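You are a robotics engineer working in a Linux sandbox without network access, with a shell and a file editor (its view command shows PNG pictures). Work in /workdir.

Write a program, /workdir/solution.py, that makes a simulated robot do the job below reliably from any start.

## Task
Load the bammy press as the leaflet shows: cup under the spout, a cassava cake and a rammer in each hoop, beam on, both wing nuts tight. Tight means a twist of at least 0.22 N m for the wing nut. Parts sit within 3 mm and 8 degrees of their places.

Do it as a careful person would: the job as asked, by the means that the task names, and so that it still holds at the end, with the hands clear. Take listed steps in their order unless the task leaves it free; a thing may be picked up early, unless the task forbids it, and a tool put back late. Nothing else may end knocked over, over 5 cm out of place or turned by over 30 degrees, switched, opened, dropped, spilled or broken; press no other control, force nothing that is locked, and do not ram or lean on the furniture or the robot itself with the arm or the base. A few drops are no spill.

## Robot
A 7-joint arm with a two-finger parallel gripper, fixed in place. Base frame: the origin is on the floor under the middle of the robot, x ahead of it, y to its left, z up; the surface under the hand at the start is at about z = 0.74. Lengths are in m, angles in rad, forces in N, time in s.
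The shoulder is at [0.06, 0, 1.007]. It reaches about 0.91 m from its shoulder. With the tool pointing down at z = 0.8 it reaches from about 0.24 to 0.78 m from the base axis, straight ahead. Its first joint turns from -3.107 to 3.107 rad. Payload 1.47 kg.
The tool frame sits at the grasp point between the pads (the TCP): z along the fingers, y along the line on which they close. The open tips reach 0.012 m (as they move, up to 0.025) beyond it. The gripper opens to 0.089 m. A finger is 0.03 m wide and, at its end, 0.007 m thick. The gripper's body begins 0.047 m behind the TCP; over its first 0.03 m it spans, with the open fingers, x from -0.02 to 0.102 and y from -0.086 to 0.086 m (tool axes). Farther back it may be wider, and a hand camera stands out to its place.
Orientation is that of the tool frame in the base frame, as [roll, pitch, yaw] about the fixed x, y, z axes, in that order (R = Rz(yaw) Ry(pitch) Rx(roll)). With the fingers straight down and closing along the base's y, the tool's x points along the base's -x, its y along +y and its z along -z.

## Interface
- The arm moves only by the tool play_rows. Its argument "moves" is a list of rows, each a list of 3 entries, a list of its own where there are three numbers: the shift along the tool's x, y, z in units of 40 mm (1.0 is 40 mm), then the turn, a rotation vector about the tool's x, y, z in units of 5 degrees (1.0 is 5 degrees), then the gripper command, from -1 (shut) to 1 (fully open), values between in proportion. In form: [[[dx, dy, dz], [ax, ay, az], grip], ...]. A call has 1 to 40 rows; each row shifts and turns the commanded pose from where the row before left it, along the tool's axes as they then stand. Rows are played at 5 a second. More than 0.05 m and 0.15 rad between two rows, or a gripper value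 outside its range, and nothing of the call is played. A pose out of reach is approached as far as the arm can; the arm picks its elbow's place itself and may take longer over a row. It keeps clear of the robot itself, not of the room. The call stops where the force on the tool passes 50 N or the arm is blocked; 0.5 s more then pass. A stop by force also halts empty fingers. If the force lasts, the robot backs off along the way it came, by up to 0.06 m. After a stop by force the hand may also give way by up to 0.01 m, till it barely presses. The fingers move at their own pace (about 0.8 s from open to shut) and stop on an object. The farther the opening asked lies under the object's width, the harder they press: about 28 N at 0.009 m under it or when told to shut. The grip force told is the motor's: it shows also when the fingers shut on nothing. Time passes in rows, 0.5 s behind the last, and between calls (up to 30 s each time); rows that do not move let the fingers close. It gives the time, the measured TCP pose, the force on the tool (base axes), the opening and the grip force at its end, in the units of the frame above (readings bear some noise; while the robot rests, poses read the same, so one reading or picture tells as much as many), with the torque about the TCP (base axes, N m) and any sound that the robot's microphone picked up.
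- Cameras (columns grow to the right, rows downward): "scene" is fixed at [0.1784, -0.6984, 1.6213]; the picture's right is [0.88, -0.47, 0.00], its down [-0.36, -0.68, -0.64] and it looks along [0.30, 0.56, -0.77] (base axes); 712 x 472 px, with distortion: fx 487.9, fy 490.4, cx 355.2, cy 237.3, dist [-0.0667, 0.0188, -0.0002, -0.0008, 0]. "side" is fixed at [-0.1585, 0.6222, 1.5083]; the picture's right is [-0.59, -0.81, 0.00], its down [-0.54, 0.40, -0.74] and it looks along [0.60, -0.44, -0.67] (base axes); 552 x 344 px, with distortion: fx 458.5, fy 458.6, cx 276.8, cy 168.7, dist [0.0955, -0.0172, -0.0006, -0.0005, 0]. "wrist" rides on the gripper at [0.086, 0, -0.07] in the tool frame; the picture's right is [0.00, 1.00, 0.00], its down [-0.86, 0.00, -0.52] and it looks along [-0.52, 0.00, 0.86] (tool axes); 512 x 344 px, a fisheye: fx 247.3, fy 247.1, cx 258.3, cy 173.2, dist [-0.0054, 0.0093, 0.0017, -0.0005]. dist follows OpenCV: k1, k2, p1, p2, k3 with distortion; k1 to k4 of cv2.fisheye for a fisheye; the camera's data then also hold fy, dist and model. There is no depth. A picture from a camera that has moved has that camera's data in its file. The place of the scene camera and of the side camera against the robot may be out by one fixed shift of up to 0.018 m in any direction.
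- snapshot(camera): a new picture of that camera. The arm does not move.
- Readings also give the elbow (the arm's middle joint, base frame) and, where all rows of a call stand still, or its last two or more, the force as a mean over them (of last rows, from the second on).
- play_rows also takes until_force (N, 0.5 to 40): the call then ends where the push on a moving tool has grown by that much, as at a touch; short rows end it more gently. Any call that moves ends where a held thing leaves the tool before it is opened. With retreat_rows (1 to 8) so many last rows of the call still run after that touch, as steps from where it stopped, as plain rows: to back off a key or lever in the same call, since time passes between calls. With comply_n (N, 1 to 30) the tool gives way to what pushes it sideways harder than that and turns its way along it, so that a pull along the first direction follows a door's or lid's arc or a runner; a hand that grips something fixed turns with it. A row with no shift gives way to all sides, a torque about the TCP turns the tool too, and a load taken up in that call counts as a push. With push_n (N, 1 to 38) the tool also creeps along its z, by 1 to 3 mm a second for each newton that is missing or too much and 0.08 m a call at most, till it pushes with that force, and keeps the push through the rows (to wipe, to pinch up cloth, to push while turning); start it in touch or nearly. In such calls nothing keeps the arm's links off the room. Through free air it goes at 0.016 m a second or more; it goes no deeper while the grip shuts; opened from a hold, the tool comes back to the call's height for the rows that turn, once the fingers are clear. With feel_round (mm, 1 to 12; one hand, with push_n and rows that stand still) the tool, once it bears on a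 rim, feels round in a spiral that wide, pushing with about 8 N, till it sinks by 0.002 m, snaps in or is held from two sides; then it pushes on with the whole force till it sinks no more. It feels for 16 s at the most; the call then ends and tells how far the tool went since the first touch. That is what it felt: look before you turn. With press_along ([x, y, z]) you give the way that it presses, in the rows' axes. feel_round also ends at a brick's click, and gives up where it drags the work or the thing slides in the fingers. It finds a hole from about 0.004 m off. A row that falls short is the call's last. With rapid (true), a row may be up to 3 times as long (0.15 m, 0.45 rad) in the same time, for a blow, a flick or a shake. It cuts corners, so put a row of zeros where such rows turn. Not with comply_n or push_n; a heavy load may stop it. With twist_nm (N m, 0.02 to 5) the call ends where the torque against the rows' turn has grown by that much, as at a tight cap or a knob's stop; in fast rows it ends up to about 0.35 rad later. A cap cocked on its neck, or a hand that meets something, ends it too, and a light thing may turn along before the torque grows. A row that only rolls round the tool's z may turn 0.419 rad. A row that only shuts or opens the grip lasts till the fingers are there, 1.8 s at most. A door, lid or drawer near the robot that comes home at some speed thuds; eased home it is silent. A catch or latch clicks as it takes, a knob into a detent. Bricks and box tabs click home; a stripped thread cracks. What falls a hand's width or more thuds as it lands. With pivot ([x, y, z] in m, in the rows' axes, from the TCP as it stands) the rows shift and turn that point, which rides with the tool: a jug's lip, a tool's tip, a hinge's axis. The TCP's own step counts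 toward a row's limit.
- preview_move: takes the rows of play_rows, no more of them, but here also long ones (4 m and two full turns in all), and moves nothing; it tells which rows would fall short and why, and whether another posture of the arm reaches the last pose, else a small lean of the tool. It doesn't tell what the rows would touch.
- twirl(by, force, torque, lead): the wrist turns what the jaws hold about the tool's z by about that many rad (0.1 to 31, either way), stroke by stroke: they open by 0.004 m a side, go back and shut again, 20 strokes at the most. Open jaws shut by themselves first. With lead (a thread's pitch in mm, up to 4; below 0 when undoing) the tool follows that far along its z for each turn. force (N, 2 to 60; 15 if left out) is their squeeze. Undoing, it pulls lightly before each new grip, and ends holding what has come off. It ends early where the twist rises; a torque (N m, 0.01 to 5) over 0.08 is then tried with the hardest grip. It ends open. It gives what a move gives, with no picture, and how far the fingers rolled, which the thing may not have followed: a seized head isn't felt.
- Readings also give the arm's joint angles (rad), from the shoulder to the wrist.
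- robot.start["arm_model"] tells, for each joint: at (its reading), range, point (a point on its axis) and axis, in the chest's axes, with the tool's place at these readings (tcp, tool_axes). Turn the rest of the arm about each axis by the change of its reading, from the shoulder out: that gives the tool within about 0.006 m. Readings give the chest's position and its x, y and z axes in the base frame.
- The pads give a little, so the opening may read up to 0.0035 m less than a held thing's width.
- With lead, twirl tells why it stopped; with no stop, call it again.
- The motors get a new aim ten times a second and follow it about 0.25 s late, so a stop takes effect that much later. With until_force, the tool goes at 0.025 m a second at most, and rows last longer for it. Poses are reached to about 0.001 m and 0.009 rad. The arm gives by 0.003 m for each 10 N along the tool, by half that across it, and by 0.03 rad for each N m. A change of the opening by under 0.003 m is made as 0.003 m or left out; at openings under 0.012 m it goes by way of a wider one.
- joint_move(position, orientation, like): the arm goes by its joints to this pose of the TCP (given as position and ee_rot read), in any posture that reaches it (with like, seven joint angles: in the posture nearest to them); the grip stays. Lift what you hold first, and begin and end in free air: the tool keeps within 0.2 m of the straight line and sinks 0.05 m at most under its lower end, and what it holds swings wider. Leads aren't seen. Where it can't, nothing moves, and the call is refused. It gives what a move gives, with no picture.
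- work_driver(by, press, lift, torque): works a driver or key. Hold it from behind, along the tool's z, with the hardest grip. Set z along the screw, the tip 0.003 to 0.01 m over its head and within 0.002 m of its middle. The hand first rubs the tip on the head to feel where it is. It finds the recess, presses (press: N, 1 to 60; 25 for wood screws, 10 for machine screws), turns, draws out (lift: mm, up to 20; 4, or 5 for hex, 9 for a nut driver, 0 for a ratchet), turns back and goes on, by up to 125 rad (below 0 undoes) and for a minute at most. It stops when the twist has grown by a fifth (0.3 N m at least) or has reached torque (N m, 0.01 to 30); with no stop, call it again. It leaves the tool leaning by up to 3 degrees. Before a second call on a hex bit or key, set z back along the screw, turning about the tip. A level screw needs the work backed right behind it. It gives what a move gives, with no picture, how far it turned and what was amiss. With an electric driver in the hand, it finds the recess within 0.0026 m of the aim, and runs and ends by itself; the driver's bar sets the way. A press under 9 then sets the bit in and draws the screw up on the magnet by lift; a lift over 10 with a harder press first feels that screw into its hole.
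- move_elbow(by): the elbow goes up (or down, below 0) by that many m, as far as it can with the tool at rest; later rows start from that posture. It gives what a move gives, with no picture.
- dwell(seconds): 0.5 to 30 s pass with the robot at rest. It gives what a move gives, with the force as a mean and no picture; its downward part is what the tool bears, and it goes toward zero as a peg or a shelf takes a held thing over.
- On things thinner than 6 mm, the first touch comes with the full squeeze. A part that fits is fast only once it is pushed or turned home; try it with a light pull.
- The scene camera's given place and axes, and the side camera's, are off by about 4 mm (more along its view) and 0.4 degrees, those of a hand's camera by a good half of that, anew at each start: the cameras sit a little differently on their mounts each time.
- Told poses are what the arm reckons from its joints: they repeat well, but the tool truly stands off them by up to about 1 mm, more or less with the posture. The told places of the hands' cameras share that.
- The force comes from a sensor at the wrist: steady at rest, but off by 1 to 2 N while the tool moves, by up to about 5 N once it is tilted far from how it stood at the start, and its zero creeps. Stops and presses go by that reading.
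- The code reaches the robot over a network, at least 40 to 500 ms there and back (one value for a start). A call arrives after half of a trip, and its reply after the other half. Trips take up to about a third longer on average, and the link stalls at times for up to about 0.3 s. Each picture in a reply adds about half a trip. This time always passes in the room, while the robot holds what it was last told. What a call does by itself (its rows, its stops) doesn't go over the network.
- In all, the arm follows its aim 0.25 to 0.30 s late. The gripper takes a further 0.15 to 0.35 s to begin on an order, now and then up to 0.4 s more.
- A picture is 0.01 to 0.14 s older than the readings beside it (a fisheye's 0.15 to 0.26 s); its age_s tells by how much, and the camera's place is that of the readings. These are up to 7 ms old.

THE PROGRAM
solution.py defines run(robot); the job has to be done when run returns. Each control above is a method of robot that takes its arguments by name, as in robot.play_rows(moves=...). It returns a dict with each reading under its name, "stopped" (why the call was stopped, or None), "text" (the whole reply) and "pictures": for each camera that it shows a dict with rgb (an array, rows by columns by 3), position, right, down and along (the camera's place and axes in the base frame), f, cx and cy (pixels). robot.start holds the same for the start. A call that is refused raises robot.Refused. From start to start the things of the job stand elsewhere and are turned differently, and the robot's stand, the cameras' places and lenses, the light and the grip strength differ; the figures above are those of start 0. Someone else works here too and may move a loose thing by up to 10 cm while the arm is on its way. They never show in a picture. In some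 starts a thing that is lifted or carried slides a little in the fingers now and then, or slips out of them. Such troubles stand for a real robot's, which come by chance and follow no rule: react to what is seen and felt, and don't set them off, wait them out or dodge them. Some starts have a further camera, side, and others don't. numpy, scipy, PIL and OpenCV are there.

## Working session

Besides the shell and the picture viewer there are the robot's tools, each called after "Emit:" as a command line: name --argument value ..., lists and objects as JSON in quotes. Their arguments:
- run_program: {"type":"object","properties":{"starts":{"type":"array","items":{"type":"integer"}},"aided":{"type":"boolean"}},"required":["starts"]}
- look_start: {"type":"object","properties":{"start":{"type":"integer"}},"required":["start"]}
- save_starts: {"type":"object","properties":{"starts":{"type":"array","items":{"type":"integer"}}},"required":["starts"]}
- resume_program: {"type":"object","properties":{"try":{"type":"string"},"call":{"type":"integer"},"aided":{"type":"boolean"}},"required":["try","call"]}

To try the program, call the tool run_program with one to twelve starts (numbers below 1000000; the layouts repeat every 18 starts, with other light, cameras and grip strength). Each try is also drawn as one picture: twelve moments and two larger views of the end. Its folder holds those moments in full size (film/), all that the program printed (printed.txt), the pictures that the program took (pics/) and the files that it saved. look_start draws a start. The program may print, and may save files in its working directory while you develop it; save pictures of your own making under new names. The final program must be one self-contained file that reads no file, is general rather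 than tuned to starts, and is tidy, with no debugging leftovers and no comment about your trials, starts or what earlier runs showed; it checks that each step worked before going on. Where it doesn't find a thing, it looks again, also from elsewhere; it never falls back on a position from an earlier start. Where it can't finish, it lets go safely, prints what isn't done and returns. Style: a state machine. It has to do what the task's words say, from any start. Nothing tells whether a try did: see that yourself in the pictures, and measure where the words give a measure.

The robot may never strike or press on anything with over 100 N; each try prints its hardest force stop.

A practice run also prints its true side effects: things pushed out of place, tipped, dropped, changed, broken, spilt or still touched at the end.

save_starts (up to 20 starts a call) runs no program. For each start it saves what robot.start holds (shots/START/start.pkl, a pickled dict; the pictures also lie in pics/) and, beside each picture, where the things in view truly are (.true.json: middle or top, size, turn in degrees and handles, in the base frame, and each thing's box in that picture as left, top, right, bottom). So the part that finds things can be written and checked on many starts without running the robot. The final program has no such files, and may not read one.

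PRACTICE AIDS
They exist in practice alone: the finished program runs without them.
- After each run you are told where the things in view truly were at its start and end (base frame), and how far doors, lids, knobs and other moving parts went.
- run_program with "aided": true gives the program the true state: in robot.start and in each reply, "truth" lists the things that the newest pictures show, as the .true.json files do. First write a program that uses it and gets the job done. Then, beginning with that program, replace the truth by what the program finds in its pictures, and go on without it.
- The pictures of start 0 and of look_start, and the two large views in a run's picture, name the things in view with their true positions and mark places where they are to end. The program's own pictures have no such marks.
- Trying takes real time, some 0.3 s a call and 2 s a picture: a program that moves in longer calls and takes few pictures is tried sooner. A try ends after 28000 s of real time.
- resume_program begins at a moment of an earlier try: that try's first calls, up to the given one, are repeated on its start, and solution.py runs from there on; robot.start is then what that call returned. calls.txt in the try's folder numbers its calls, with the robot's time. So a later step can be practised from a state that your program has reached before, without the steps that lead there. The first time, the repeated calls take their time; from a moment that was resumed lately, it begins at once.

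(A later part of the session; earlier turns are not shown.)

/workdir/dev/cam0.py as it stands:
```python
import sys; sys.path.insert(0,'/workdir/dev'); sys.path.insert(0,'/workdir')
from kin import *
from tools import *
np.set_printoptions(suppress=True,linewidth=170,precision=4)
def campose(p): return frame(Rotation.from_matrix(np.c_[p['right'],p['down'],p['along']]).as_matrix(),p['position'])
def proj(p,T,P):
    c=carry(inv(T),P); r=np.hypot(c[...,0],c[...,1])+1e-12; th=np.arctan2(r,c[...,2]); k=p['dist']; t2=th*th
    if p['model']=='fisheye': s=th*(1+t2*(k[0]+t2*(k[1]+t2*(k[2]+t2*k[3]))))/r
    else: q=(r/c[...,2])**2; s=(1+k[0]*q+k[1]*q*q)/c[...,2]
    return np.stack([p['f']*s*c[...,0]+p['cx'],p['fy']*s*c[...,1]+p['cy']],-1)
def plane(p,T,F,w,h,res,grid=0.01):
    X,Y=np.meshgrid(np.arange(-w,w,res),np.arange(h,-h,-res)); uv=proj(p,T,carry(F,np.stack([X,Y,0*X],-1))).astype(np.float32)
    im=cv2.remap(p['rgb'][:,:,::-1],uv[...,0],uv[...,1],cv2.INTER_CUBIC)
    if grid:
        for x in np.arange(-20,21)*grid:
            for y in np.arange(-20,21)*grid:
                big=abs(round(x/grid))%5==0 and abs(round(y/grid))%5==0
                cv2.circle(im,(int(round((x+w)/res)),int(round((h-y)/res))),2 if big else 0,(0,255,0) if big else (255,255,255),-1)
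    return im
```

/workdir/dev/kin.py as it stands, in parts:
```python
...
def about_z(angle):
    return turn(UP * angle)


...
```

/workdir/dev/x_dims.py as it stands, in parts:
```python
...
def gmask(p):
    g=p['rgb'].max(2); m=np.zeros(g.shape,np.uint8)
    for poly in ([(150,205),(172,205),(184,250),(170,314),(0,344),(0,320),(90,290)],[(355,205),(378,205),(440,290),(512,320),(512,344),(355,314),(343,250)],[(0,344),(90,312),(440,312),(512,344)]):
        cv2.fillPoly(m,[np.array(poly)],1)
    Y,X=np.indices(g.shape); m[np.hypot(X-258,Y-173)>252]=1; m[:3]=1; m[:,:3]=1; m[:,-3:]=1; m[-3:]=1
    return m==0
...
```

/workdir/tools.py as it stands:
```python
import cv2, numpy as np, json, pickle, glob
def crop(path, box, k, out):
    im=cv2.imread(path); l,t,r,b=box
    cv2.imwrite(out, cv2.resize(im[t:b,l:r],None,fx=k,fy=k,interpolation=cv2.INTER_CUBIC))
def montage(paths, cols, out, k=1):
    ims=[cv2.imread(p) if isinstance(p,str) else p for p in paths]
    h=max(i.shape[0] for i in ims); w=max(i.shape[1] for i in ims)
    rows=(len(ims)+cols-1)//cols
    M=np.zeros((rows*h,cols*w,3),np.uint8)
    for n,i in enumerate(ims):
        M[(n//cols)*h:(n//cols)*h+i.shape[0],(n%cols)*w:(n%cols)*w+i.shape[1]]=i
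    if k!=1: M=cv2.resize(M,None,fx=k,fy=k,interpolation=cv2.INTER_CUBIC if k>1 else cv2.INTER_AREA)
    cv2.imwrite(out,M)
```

Emit:
run_program --starts '[0,1,2,3,4,5,6,7,8]' --aided true

```text
start 0: the program ran to its end; ended at 40 s after 36 calls; force stops 0; side effects: none; picture: runs/014_start0/film.png
truly, at the start (base frame, m): enamel drip cup middle [0.65, -0.112, 0.76], turned -14.0 degrees; drain board middle [0.375, 0.154, 0.749], turned 83.0 degrees; press beam middle [0.342, -0.28, 0.75], turned -85.0 degrees; steel hoop middle [0.635, 0.082, 0.758], turned 93.0 degrees; cassava cake middle [0.355, 0.454, 0.75], turned 116.0 degrees; wooden rammer middle [0.314, -0.038, 0.758], turned -180.0 degrees; steel hoop middle [0.471, 0.543, 0.758], turned 100.0 degrees; cassava cake middle [0.651, 0.33, 0.75], turned 82.0 degrees; wooden rammer middle [0.648, -0.427, 0.758], turned 45.0 degrees; steel hoop middle [0.51, 0.219, 0.758], turned -159.0 degrees; cassava cake middle [0.546, 0.388, 0.754], turned 27.0 degrees; wooden rammer middle [0.552, -0.496, 0.758], turned 163.0 degrees; wing nut middle [0.438, -0.374, 0.749], turned 147.0 degrees; wing nut middle [0.569, -0.335, 0.749], turned 147.0 degrees
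truly, at the end (base frame, m): enamel drip cup middle [0.65, -0.112, 0.76], turned -14.0 degrees; drain board middle [0.375, 0.154, 0.749], turned 83.0 degrees; press beam middle [0.342, -0.28, 0.75], turned -85.0 degrees; steel hoop middle [0.635, 0.082, 0.758], turned 93.0 degrees; cassava cake middle [0.355, 0.454, 0.75], turned 116.0 degrees; wooden rammer middle [0.314, -0.038, 0.758], turned -180.0 degrees; steel hoop middle [0.471, 0.543, 0.758], turned 100.0 degrees; cassava cake middle [0.651, 0.33, 0.75], turned 82.0 degrees; wooden rammer middle [0.648, -0.427, 0.758], turned 45.0 degrees; steel hoop middle [0.51, 0.219, 0.758], turned -159.0 degrees; cassava cake middle [0.546, 0.388, 0.754], turned 27.0 degrees; wooden rammer middle [0.552, -0.496, 0.758], turned 163.0 degrees; wing nut middle [0.438, -0.374, 0.749], turned 147.0 degrees; wing nut middle [0.569, -0.335, 0.749], turned 147.0 degrees

start 1: the program ran to its end; ended at 43 s after 36 calls; force stops 0; side effects: none; picture: runs/014_start1/film.png
truly, at the start (base frame, m): enamel drip cup middle [0.572, -0.177, 0.76], turned 170.0 degrees; drain board middle [0.264, 0.21, 0.749], turned -84.0 degrees; press beam middle [0.31, -0.163, 0.75], turned -85.0 degrees; steel hoop middle [0.441, 0.314, 0.758], turned -41.0 degrees; cassava cake middle [0.483, 0.553, 0.75], turned -172.0 degrees; wooden rammer middle [0.608, -0.086, 0.758], turned -4.0 degrees; steel hoop middle [0.556, 0.363, 0.758], turned -27.0 degrees; cassava cake middle [0.246, 0.427, 0.75], turned 80.0 degrees; wooden rammer middle [0.416, -0.19, 0.758], turned 46.0 degrees; steel hoop middle [0.366, 0.203, 0.758], turned -169.0 degrees; cassava cake middle [0.324, 0.567, 0.75], turned -68.0 degrees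; wooden rammer middle [0.575, -0.288, 0.758], turned 178.0 degrees; wing nut middle [0.672, -0.284, 0.749], turned -104.0 degrees; wing nut middle [0.673, -0.375, 0.749], turned -135.0 degrees; leaflet middle [0.77, -0.029, 0.873], turned -92.0 degrees
truly, at the end (base frame, m): enamel drip cup middle [0.572, -0.177, 0.76], turned 170.0 degrees; drain board middle [0.264, 0.21, 0.749], turned -84.0 degrees; press beam middle [0.31, -0.163, 0.75], turned -85.0 degrees; steel hoop middle [0.441, 0.314, 0.758], turned -41.0 degrees; cassava cake middle [0.483, 0.553, 0.75], turned -172.0 degrees; wooden rammer middle [0.608, -0.086, 0.758], turned -4.0 degrees; steel hoop middle [0.556, 0.363, 0.758], turned -27.0 degrees; cassava cake middle [0.246, 0.427, 0.75], turned 80.0 degrees; wooden rammer middle [0.416, -0.19, 0.758], turned 46.0 degrees; steel hoop middle [0.366, 0.203, 0.758], turned -169.0 degrees; cassava cake middle [0.324, 0.567, 0.75], turned -68.0 degrees; wooden rammer middle [0.575, -0.288, 0.758], turned 178.0 degrees; wing nut middle [0.672, -0.284, 0.749], turned -104.0 degrees; wing nut middle [0.673, -0.375, 0.749], turned -135.0 degrees

start 2: the program ran to its end; ended at 47 s after 36 calls; force stops 0; side effects: none; picture: runs/014_start2/film.png
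truly, at the start (base frame, m): enamel drip cup middle [0.392, 0.206, 0.76], turned -89.0 degrees; drain board middle [0.225, 0.345, 0.749], turned -47.0 degrees; press beam middle [0.676, 0.196, 0.75], turned -131.0 degrees; steel hoop middle [0.305, 0.608, 0.758], turned -86.0 degrees; cassava cake middle [0.013, 0.558, 0.75], turned 163.0 degrees; wooden rammer middle [0.486, 0.004, 0.758], turned -58.0 degrees; steel hoop middle [0.469, 0.563, 0.758], turned -144.0 degrees; cassava cake middle [0.19, 0.501, 0.75], turned -47.0 degrees; wooden rammer middle [0.69, 0.048, 0.758], turned -131.0 degrees; steel hoop middle [0.108, 0.509, 0.758], turned 44.0 degrees; cassava cake middle [0.101, 0.775, 0.75], turned 29.0 degrees; wooden rammer middle [0.5, 0.113, 0.758], turned 148.0 degrees; wing nut middle [0.751, 0.149, 0.749], turned -60.0 degrees; wing nut middle [0.584, 0.418, 0.749], turned 107.0 degrees; green cutting mat middle [0.141, 0.651, 0.742], turned -45.0 degrees
truly, at the end (base frame, m): enamel drip cup middle [0.392, 0.206, 0.76], turned -89.0 degrees; drain board middle [0.225, 0.345, 0.749], turned -47.0 degrees; press beam middle [0.676, 0.196, 0.75], turned -131.0 degrees; steel hoop middle [0.305, 0.608, 0.758], turned -86.0 degrees; cassava cake middle [0.013, 0.558, 0.75], turned 163.0 degrees; wooden rammer middle [0.486, 0.004, 0.758], turned -58.0 degrees; steel hoop middle [0.469, 0.563, 0.758], turned -144.0 degrees; cassava cake middle [0.19, 0.501, 0.75], turned -47.0 degrees; wooden rammer middle [0.69, 0.048, 0.758], turned -131.0 degrees; steel hoop middle [0.108, 0.509, 0.758], turned 44.0 degrees; cassava cake middle [0.101, 0.775, 0.75], turned 29.0 degrees; wooden rammer middle [0.5, 0.113, 0.758], turned 148.0 degrees;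 wing nut middle [0.751, 0.149, 0.749], turned -60.0 degrees; wing nut middle [0.584, 0.418, 0.749], turned 107.0 degrees

start 3: the program ran to its end; ended at 41 s after 36 calls; force stops 0; side effects: none; picture: runs/014_start3/film.png
truly, at the start (base frame, m): enamel drip cup middle [0.734, -0.102, 0.76], turned -82.0 degrees; drain board middle [0.412, 0.158, 0.749], turned -97.0 degrees; press beam middle [0.399, -0.21, 0.75], turned -88.0 degrees; steel hoop middle [0.429, 0.522, 0.758], turned 138.0 degrees; cassava cake middle [0.606, 0.526, 0.75], turned 69.0 degrees; wooden rammer middle [0.329, -0.216, 0.758], turned -106.0 degrees; steel hoop middle [0.38, 0.407, 0.758], turned 6.0 degrees; cassava cake middle [0.661, 0.24, 0.75], turned -153.0 degrees; wooden rammer middle [0.76, -0.44, 0.758], turned 1.0 degrees; steel hoop middle [0.527, 0.236, 0.758], turned 42.0 degrees; cassava cake middle [0.723, 0.433, 0.75], turned 105.0 degrees; wooden rammer middle [0.647, -0.328, 0.758], turned 84.0 degrees; wing nut middle [0.475, -0.104, 0.749], turned 116.0 degrees; wing nut middle [0.498, -0.347, 0.749], turned -110.0 degrees
truly, at the end (base frame, m): enamel drip cup middle [0.734, -0.102, 0.76], turned -82.0 degrees; drain board middle [0.412, 0.158, 0.749], turned -97.0 degrees; press beam middle [0.399, -0.21, 0.75], turned -88.0 degrees; steel hoop middle [0.429, 0.522, 0.758], turned 138.0 degrees; cassava cake middle [0.606, 0.526, 0.75], turned 69.0 degrees; wooden rammer middle [0.329, -0.216, 0.758], turned -106.0 degrees; steel hoop middle [0.38, 0.407, 0.758], turned 6.0 degrees; cassava cake middle [0.661, 0.24, 0.75], turned -153.0 degrees; wooden rammer middle [0.76, -0.44, 0.758], turned 1.0 degrees; steel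 hoop middle [0.527, 0.236, 0.758], turned 42.0 degrees; cassava cake middle [0.723, 0.433, 0.75], turned 105.0 degrees; wooden rammer middle [0.647, -0.328, 0.758], turned 84.0 degrees; wing nut middle [0.475, -0.104, 0.749], turned 116.0 degrees; wing nut middle [0.498, -0.347, 0.749], turned -110.0 degrees

start 4: the program ran to its end; ended at 46 s after 36 calls; force stops 0; side effects: none; picture: runs/014_start4/film.png
truly, at the start (base frame, m): enamel drip cup middle [0.521, -0.333, 0.76], turned 115.0 degrees; drain board middle [0.269, 0.115, 0.749], turned -114.0 degrees; press beam middle [0.319, -0.248, 0.75], turned 113.0 degrees; steel hoop middle [0.265, 0.346, 0.758], turned -109.0 degrees; cassava cake middle [0.428, 0.324, 0.752], turned 148.0 degrees; wooden rammer middle [0.414, -0.515, 0.758], turned 78.0 degrees; steel hoop middle [0.593, 0.099, 0.758], turned 32.0 degrees; cassava cake middle [0.441, 0.207, 0.75], turned 171.0 degrees; wooden rammer middle [0.653, -0.409, 0.758], turned -104.0 degrees; steel hoop middle [0.528, 0.214, 0.758], turned 69.0 degrees; cassava cake middle [0.658, 0.289, 0.75], turned -139.0 degrees; wooden rammer middle [0.617, -0.282, 0.758], turned 93.0 degrees; wing nut middle [0.622, -0.133, 0.749], turned 57.0 degrees; wing nut middle [0.542, -0.441, 0.749], turned 81.0 degrees
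truly, at the end (base frame, m): enamel drip cup middle [0.521, -0.333, 0.76], turned 115.0 degrees; drain board middle [0.269, 0.115, 0.749], turned -114.0 degrees; press beam middle [0.319, -0.248, 0.75], turned 113.0 degrees; steel hoop middle [0.265, 0.346, 0.758], turned -109.0 degrees; cassava cake middle [0.428, 0.324, 0.752], turned 148.0 degrees; wooden rammer middle [0.414, -0.515, 0.758], turned 78.0 degrees; steel hoop middle [0.593, 0.099, 0.758], turned 32.0 degrees; cassava cake middle [0.441, 0.207, 0.75], turned 171.0 degrees; wooden rammer middle [0.653, -0.409, 0.758], turned -104.0 degrees; steel hoop middle [0.528, 0.214, 0.758], turned 69.0 degrees; cassava cake middle [0.658, 0.289, 0.75], turned -139.0 degrees; wooden rammer middle [0.617, -0.282, 0.758], turned 93.0 degrees; wing nut middle [0.622, -0.133, 0.749], turned 57.0 degrees; wing nut middle [0.542, -0.441, 0.749], turned 81.0 degrees

start 5: the program ran to its end; ended at 36 s after 36 calls; force stops 0; side effects: none; picture: runs/014_start5/film.png
truly, at the start (base frame, m): enamel drip cup middle [0.384, -0.036, 0.76], turned 17.0 degrees; drain board middle [0.326, 0.179, 0.749], turned -111.0 degrees; press beam middle [0.305, -0.187, 0.75], turned -95.0 degrees; steel hoop middle [0.706, 0.306, 0.758], turned 79.0 degrees; cassava cake middle [0.355, 0.427, 0.75], turned 2.0 degrees; wooden rammer middle [0.523, -0.265, 0.758], turned 57.0 degrees; steel hoop middle [0.489, 0.29, 0.758], turned -27.0 degrees; cassava cake middle [0.421, 0.515, 0.75], turned 177.0 degrees; wooden rammer middle [0.488, -0.473, 0.758], turned -82.0 degrees; steel hoop middle [0.322, 0.518, 0.758], turned 35.0 degrees; cassava cake middle [0.622, 0.223, 0.75], turned 14.0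 degrees; wooden rammer middle [0.713, -0.337, 0.758], turned 148.0 degrees; wing nut middle [0.624, 0.058, 0.749], turned 1.0 degrees; wing nut middle [0.523, -0.357, 0.749], turned -41.0 degrees
truly, at the end (base frame, m): enamel drip cup middle [0.384, -0.036, 0.76], turned 17.0 degrees; drain board middle [0.326, 0.179, 0.749], turned -111.0 degrees; press beam middle [0.305, -0.187, 0.75], turned -95.0 degrees; steel hoop middle [0.706, 0.306, 0.758], turned 79.0 degrees; cassava cake middle [0.355, 0.427, 0.75], turned 2.0 degrees; wooden rammer middle [0.523, -0.265, 0.758], turned 57.0 degrees; steel hoop middle [0.489, 0.29, 0.758], turned -27.0 degrees; cassava cake middle [0.421, 0.515, 0.75], turned 177.0 degrees; wooden rammer middle [0.488, -0.473, 0.758], turned -82.0 degrees; steel hoop middle [0.322, 0.518, 0.758], turned 35.0 degrees; cassava cake middle [0.622, 0.223, 0.75], turned 14.0 degrees; wooden rammer middle [0.713, -0.337, 0.758], turned 148.0 degrees; wing nut middle [0.624, 0.058, 0.749], turned 1.0 degrees; wing nut middle [0.523, -0.357, 0.749], turned -41.0 degrees

start 6: the program ran to its end; ended at 38 s after 36 calls; force stops 0; side effects: none; picture: runs/014_start6/film.png
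truly, at the start (base frame, m): enamel drip cup middle [0.619, -0.106, 0.76], turned -55.0 degrees; drain board middle [0.26, 0.008, 0.749], turned -93.0 degrees; press beam middle [0.267, -0.411, 0.75], turned 106.0 degrees; steel hoop middle [0.608, 0.164, 0.758], turned -152.0 degrees; cassava cake middle [0.29, 0.31, 0.75], turned -118.0 degrees; wooden rammer middle [0.624, -0.442, 0.758], turned -93.0 degrees; steel hoop middle [0.422, 0.079, 0.758], turned 162.0 degrees; cassava cake middle [0.712, 0.261, 0.75], turned 126.0 degrees; wooden rammer middle [0.653, -0.643, 0.758], turned -133.0 degrees; steel hoop middle [0.571, 0.07, 0.758], turned 81.0 degrees; cassava cake middle [0.436, 0.387, 0.75], turned -112.0 degrees; wooden rammer middle [0.495, -0.609, 0.758], turned -88.0 degrees; wing nut middle [0.469, -0.5, 0.749], turned -32.0 degrees; wing nut middle [0.535, -0.457, 0.749], turned -127.0 degrees
truly, at the end (base frame, m): enamel drip cup middle [0.619, -0.106, 0.76], turned -55.0 degrees; drain board middle [0.26, 0.008, 0.749], turned -93.0 degrees; press beam middle [0.267, -0.411, 0.75], turned 106.0 degrees; steel hoop middle [0.608, 0.164, 0.758], turned -152.0 degrees; cassava cake middle [0.29, 0.31, 0.75], turned -118.0 degrees; wooden rammer middle [0.624, -0.442, 0.758], turned -93.0 degrees; steel hoop middle [0.422, 0.079, 0.758], turned 162.0 degrees; cassava cake middle [0.712, 0.261, 0.75], turned 126.0 degrees; wooden rammer middle [0.653, -0.643, 0.758], turned -133.0 degrees; steel hoop middle [0.571, 0.07, 0.758], turned 81.0 degrees; cassava cake middle [0.436, 0.387, 0.75], turned -112.0 degrees; wooden rammer middle [0.495, -0.609, 0.758], turned -88.0 degrees; wing nut middle [0.469, -0.5, 0.749], turned -32.0 degrees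; wing nut middle [0.535, -0.457, 0.749], turned -127.0 degrees

start 7: the program ran to its end; ended at 49 s after 36 calls; force stops 0; side effects: none; picture: runs/014_start7/film.png
truly, at the start (base frame, m): enamel drip cup middle [0.35, -0.263, 0.76], turned -1.0 degrees; drain board middle [0.287, 0.11, 0.749], turned -96.0 degrees; press beam middle [0.289, -0.295, 0.75], turned -91.0 degrees; steel hoop middle [0.58, 0.011, 0.758], turned -59.0 degrees; cassava cake middle [0.681, 0.184, 0.75], turned 100.0 degrees; wooden rammer middle [0.227, -0.332, 0.758], turned -111.0 degrees; steel hoop middle [0.288, 0.337, 0.758], turned -149.0 degrees; cassava cake middle [0.543, 0.263, 0.752], turned -14.0 degrees; wooden rammer middle [0.664, -0.43, 0.758], turned 55.0 degrees; steel hoop middle [0.527, 0.432, 0.758], turned -109.0 degrees; cassava cake middle [0.741, 0.27, 0.75], turned 144.0 degrees; wooden rammer middle [0.398, -0.48, 0.758], turned -136.0 degrees; wing nut middle [0.495, -0.379, 0.749], turned 67.0 degrees; wing nut middle [0.596, -0.154, 0.749], turned 111.0 degrees; green cutting mat middle [0.46, 0.31, 0.742], turned -90.0 degrees
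truly, at the end (base frame, m): enamel drip cup middle [0.35, -0.263, 0.76], turned -1.0 degrees; drain board middle [0.287, 0.11, 0.749], turned -96.0 degrees; press beam middle [0.289, -0.295, 0.75], turned -91.0 degrees; steel hoop middle [0.58, 0.011, 0.758], turned -59.0 degrees; cassava cake middle [0.681, 0.184, 0.75], turned 100.0 degrees; wooden rammer middle [0.227, -0.332, 0.758], turned -111.0 degrees; steel hoop middle [0.288, 0.337, 0.758], turned -149.0 degrees; cassava cake middle [0.543, 0.263, 0.752], turned -14.0 degrees; wooden rammer middle [0.664, -0.43, 0.758], turned 55.0 degrees; steel hoop middle [0.527, 0.432, 0.758], turned -109.0 degrees; cassava cake middle [0.741, 0.27, 0.75], turned 144.0 degrees; wooden rammer middle [0.398, -0.48, 0.758], turned -136.0 degrees; wing nut middle [0.495, -0.379, 0.749], turned 67.0 degrees; wing nut middle [0.596, -0.154, 0.749], turned 111.0 degrees

start 8: the program ran to its end; ended at 47 s after 36 calls; force stops 0; side effects: none; picture: runs/014_start8/film.png
truly, at the start (base frame, m): enamel drip cup middle [0.292, 0.297, 0.76], turned 126.0 degrees; drain board middle [0.091, 0.432, 0.749], turned -42.0 degrees; press beam middle [0.535, -0.006, 0.75], turned 137.0 degrees; steel hoop middle [0.292, 0.609, 0.758], turned 17.0 degrees; cassava cake middle [0.366, 0.641, 0.75], turned 63.0 degrees; wooden rammer middle [0.832, 0.227, 0.758], turned -25.0 degrees; steel hoop middle [0.245, 0.536, 0.758], turned -170.0 degrees; cassava cake middle [-0.03, 0.645, 0.75], turned 138.0 degrees; wooden rammer middle [0.429, 0.225, 0.758], turned 164.0 degrees; steel hoop middle [0.232, 0.804, 0.758], turned -39.0 degrees; cassava cake middle [0.141, 0.816, 0.75], turned -112.0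 degrees; wooden rammer middle [0.733, 0.267, 0.758], turned -43.0 degrees; wing nut middle [0.61, 0.187, 0.749], turned 24.0 degrees; wing nut middle [0.693, 0.02, 0.749], turned -13.0 degrees
truly, at the end (base frame, m): enamel drip cup middle [0.292, 0.297, 0.76], turned 126.0 degrees; drain board middle [0.091, 0.432, 0.749], turned -42.0 degrees; press beam middle [0.535, -0.006, 0.75], turned 137.0 degrees; steel hoop middle [0.292, 0.609, 0.758], turned 17.0 degrees; cassava cake middle [0.366, 0.641, 0.75], turned 63.0 degrees; wooden rammer middle [0.832, 0.227, 0.758], turned -25.0 degrees; steel hoop middle [0.245, 0.536, 0.758], turned -170.0 degrees; cassava cake middle [-0.03, 0.645, 0.75], turned 138.0 degrees; wooden rammer middle [0.429, 0.225, 0.758], turned 164.0 degrees; steel hoop middle [0.232, 0.804, 0.758], turned -39.0 degrees; cassava cake middle [0.141, 0.816, 0.75], turned -112.0 degrees; wooden rammer middle [0.733, 0.267, 0.758], turned -43.0 degrees; wing nut middle [0.61, 0.187, 0.749], turned 24.0 degrees; wing nut middle [0.693, 0.02, 0.749], turned -13.0 degrees
```

```bash
cd /workdir && python -c "
from tools import *
ims=[]
for s,i in ((1,4),(2,5),(3,4),(4,4),(5,4),(6,3),(7,4),(8,5),(8,7)):
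    L=pickle.load(open(f'runs/014_start{s}/log.pkl','rb')); ims.append(L[i]['pic']['rgb'][:,:,::-1])
montage(ims,3,'v/a.png')
"
```

```text
(no output)
```

View /workdir/v/a.png

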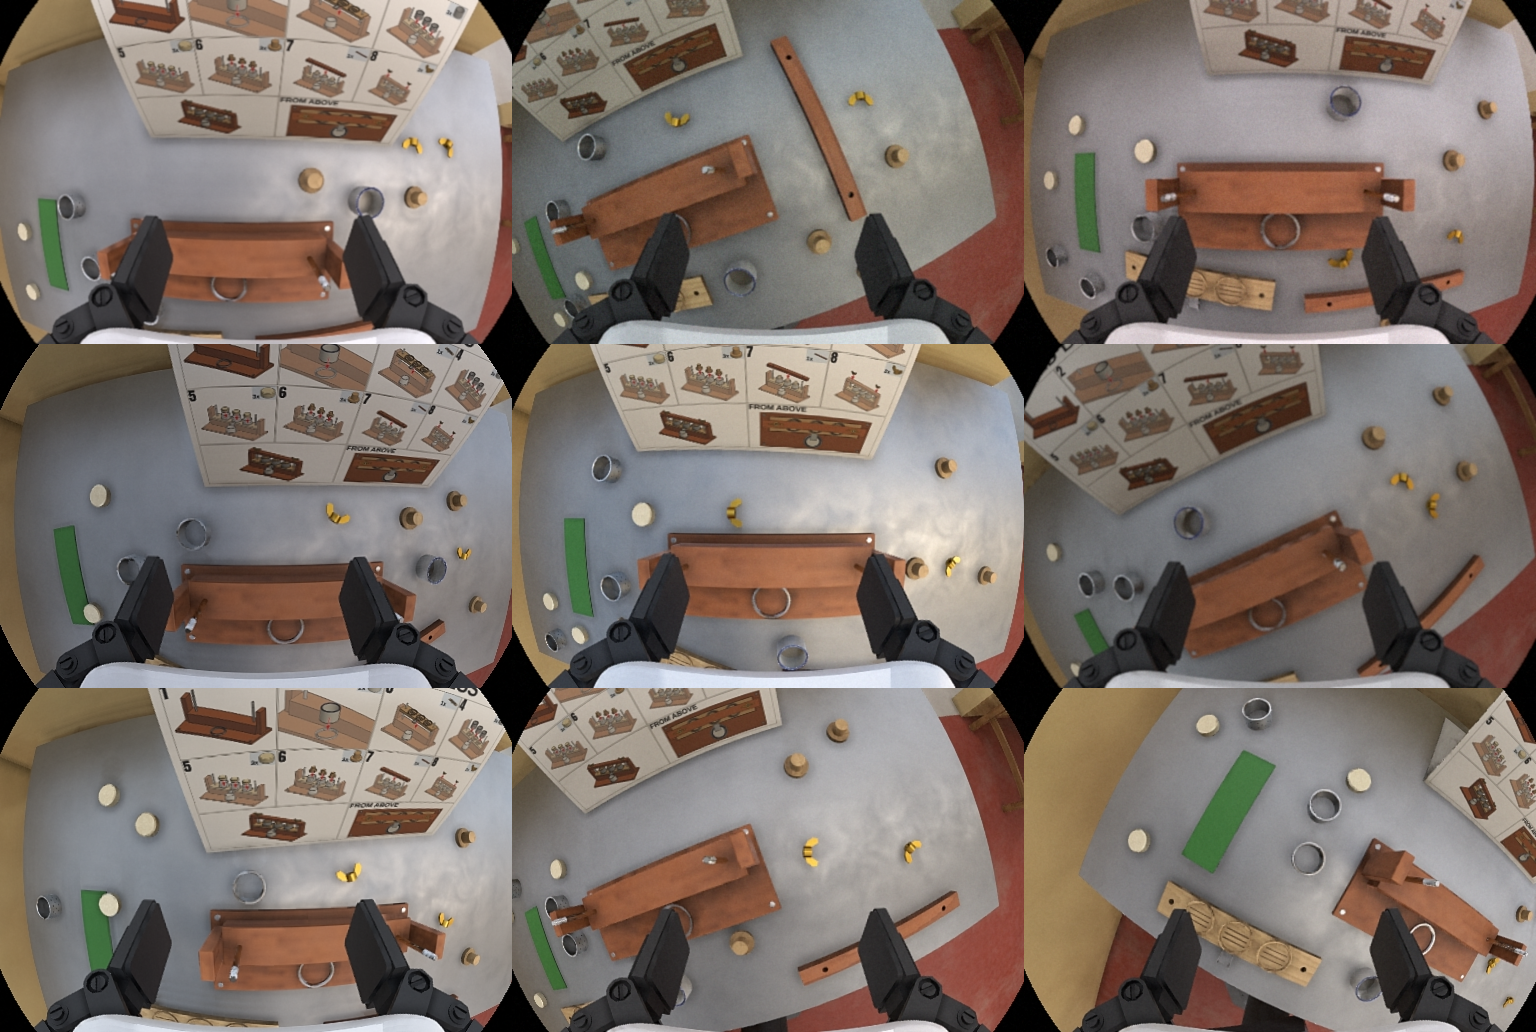

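```bash
cd /workdir/dev && cat > x_col.py <<'E'
from x_dims import *
def load(s,run='014'): 
    L=pickle.load(open(f'/workdir/runs/{run}_start{s}/log.pkl','rb')); T={}
    for l in L:
        for t in l['truth']: T[(t['name'],tuple(t['centre']))]=t
    return [l for l in L if l['cam']=='wrist'],list(T.values())
if __name__=='__main__':
  import collections
  C=collections.defaultdict(list)
  for s in range(9):
    L,T=load(s); pics=[l['pic'] for l in L[1:]]
    f=lambda c:np.stack([np.log(c[...,0]/c[...,1]),np.log(c[...,1]/c[...,2]),np.log(c[...,1])],-1)
    refs=[]
    for p in pics:
        c=f(cv2.GaussianBlur(p['rgb'].astype(np.float32),(0,0),1.5)+4)[gmask(p)]; ref=np.zeros(3)
        for r in (0.3,0.15,0.1,0.1): ref=np.median(c[np.linalg.norm(c[:,:2]-ref[:2],axis=1)<r],0)
        refs.append(ref)
    refs=np.array(refs); ref=np.median(refs,0); print(s,'ref',ref.round(2),'sd',refs.std(0).round(3))
    for t in T:
        n=t['name'].split()[-1]; c=np.array(t['centre']); Y=about_z(np.radians(t['yaw']))
        d={'cake':[[0,0,.01],[.008,0,.01]],'rammer':[[0,0,.018]],'nut':[[.016,-.004,.002],[-.016,-.004,.002],[0,.005,.009]],'beam':[[0,0,.01],[.08,0,.01],[-.08,0,.01]],'board':[[.11,.03,.005],[-.11,0,.005],[.07,.02,.005]],'cup':[[.024,0,.02],[0,.024,.02],[-.024,0,.02]]}.get(n)
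        if d is None: continue
        for p in pics:
            uv=np.round(proj(p,campose(p),c+np.array(d)@Y.T)).astype(int); im=cv2.GaussianBlur(p['rgb'].astype(np.float32),(0,0),0.8)+4; m=gmask(p)
            for u,v in uv:
                if 0<=u<512 and 0<=v<344 and m[v,u] and np.linalg.norm(c[:2]-p['position'][:2])<0.3: C[n,s].append(f(im[v,u])-ref)
  for n in ('cake','rammer','board','nut','beam','cup'):
    print(n,' '.join('(%.2f %.2f %.1f)'%tuple(np.median(C[n,s],0)) for s in range(9)),'spread',np.percentile(np.vstack([C[n,s] for s in range(9)]),[10,90],axis=0).T.round(2).tolist())
E
python x_col.py
```

```text
0 ref [ 0.02 -0.01  4.94] sd [0.007 0.014 0.13 ]
1 ref [ 0.02 -0.01  5.08] sd [0.009 0.012 0.095]
2 ref [-0.02  0.    5.08] sd [0.016 0.02  0.196]
3 ref [ 0.05 -0.01  4.97] sd [0.004 0.005 0.111]
4 ref [-0.01 -0.05  5.05] sd [0.015 0.015 0.105]
5 ref [ 0.   -0.02  5.14] sd [0.027 0.039 0.124]
6 ref [ 0.   -0.01  4.91] sd [0.009 0.01  0.102]
7 ref [-0.   -0.02  5.11] sd [0.017 0.02  0.086]
8 ref [0.02 0.   5.03] sd [0.01  0.01  0.185]
cake (0.05 0.15 0.4) (0.04 0.15 0.3) (0.03 0.14 0.4) (0.05 0.16 0.3) (0.04 0.14 0.4) (0.05 0.16 0.2) (0.04 0.16 0.3) (0.04 0.16 0.3) (0.04 0.15 0.3) spread [[0.03, 0.06], [0.13, 0.17], [0.2, 0.43]]
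rammer (0.17 0.29 0.3) (0.18 0.31 0.1) (0.18 0.31 0.2) (0.17 0.30 0.1) (0.18 0.30 0.0) (0.19 0.32 0.1) (0.18 0.31 0.1) (0.18 0.32 0.0) (0.17 0.30 0.1) spread [[0.17, 0.19], [0.29, 0.33], [-0.07, 0.24]]
numpy/_core/fromnumeric.py:3860: RuntimeWarning: Mean of empty slice.
  return _methods._mean(a, axis=axis, dtype=dtype,
numpy/_core/_methods.py:144: RuntimeWarning: invalid value encountered in scalar divide
  ret = ret.dtype.type(ret / rcount)
Traceback (most recent call last):
  File "/workdir/dev/x_col.py", line 28, in <module>
    print(n,' '.join('(%.2f %.2f %.1f)'%tuple(np.median(C[n,s],0)) for s in range(9)),'spread',np.percentile(np.vstack([C[n,s] for s in range(9)]),[10,90],axis=0).T.round(2).tolist())
            ~~~~~~~~^^^^^^^^^^^^^^^^^^^^^^^^^^^^^^^^^^^^^^^^^^^^^^^^^^^^^^^^^^^^^^^^^
  File "/workdir/dev/x_col.py", line 28, in <genexpr>
    print(n,' '.join('(%.2f %.2f %.1f)'%tuple(np.median(C[n,s],0)) for s in range(9)),'spread',np.percentile(np.vstack([C[n,s] for s in range(9)]),[10,90],axis=0).T.round(2).tolist())
                                        ~~~~~^^^^^^^^^^^^^^^^^^^^^
TypeError: 'numpy.float64' object is not iterable
```

```bash
cd /workdir/dev && sed -i "s/for s in range(9)),'spread'/for s in range(9) if C[n,s]),'spread'/; s/np.vstack(\[C\[n,s\] for s in range(9)\])/np.vstack([C[n,s] for s in range(9) if C[n,s]])/; s/<0.3: C/<0.4: C/" x_col.py && python x_col.py | tail -4
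cat > x_ortho.py <<'E'
from x_col import *
ims=[]
for s in (2,3,6,8):
    L,T=load(s); X,Y=np.meshgrid(np.arange(-0.2,1.0,0.0025),np.arange(0.95,-0.95,-0.0025),indexing='ij'); X=X[::-1]; P=np.stack([X,Y,0*X+0.755],-1); S=[]
    for l in L[1:]:
        p=l['pic']; uv=proj(p,campose(p),P).astype(np.float32); im=cv2.remap(p['rgb'],uv[...,0],uv[...,1],cv2.INTER_LINEAR).astype(np.float32); m=cv2.remap(gmask(p).astype(np.uint8),uv[...,0],uv[...,1],cv2.INTER_NEAREST)
        w=m*np.exp(-(np.hypot(X-p['position'][0],Y-p['position'][1])/0.13)**2*0.5)+1e-30; S.append((im,w))
    ims.append((sum(i*w[...,None] for i,w in S)/sum(w for i,w in S)[...,None]).astype(np.uint8)[:,:,::-1])
montage(ims,2,'../v/a.png')
E
python x_ortho.py
```

```text
board (0.16 0.30 0.2) (0.16 0.29 0.0) (0.17 0.30 0.1) (0.17 0.30 0.1) (0.18 0.29 0.1) (0.16 0.30 -0.1) (0.18 0.31 0.1) (0.16 0.28 0.0) (0.17 0.31 -0.1) spread [[0.15, 0.18], [0.26, 0.32], [-0.13, 0.21]]
nut (0.11 0.49 0.3) (0.21 0.84 0.0) (0.19 0.78 0.0) (0.20 0.77 0.1) (0.17 0.77 0.1) (0.15 0.66 -0.1) (0.18 0.63 0.1) (0.18 0.81 0.1) (0.18 0.69 0.2) spread [[0.1, 0.24], [0.39, 0.93], [-0.22, 0.3]]
beam (0.39 0.32 -0.0) (0.42 0.33 -0.4) (0.41 0.32 -0.4) (0.43 0.35 -0.3) (0.42 0.33 -0.3) (0.43 0.36 -0.4) (0.41 0.34 -0.2) (0.42 0.33 -0.3) (0.41 0.33 -0.3) spread [[0.38, 0.44], [0.31, 0.37], [-0.44, -0.08]]
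cup (-0.00 -0.11 -0.2) (0.01 -0.09 -0.4) (0.01 -0.04 -0.3) (-0.00 -0.02 -0.2) (0.03 -0.02 -0.2) (0.01 -0.01 -0.4) (-0.00 -0.07 -0.3) (-0.01 -0.12 -0.5) (-0.00 -0.06 -0.2) spread [[-0.02, 0.04], [-0.14, 0.03], [-0.64, -0.03]]
```

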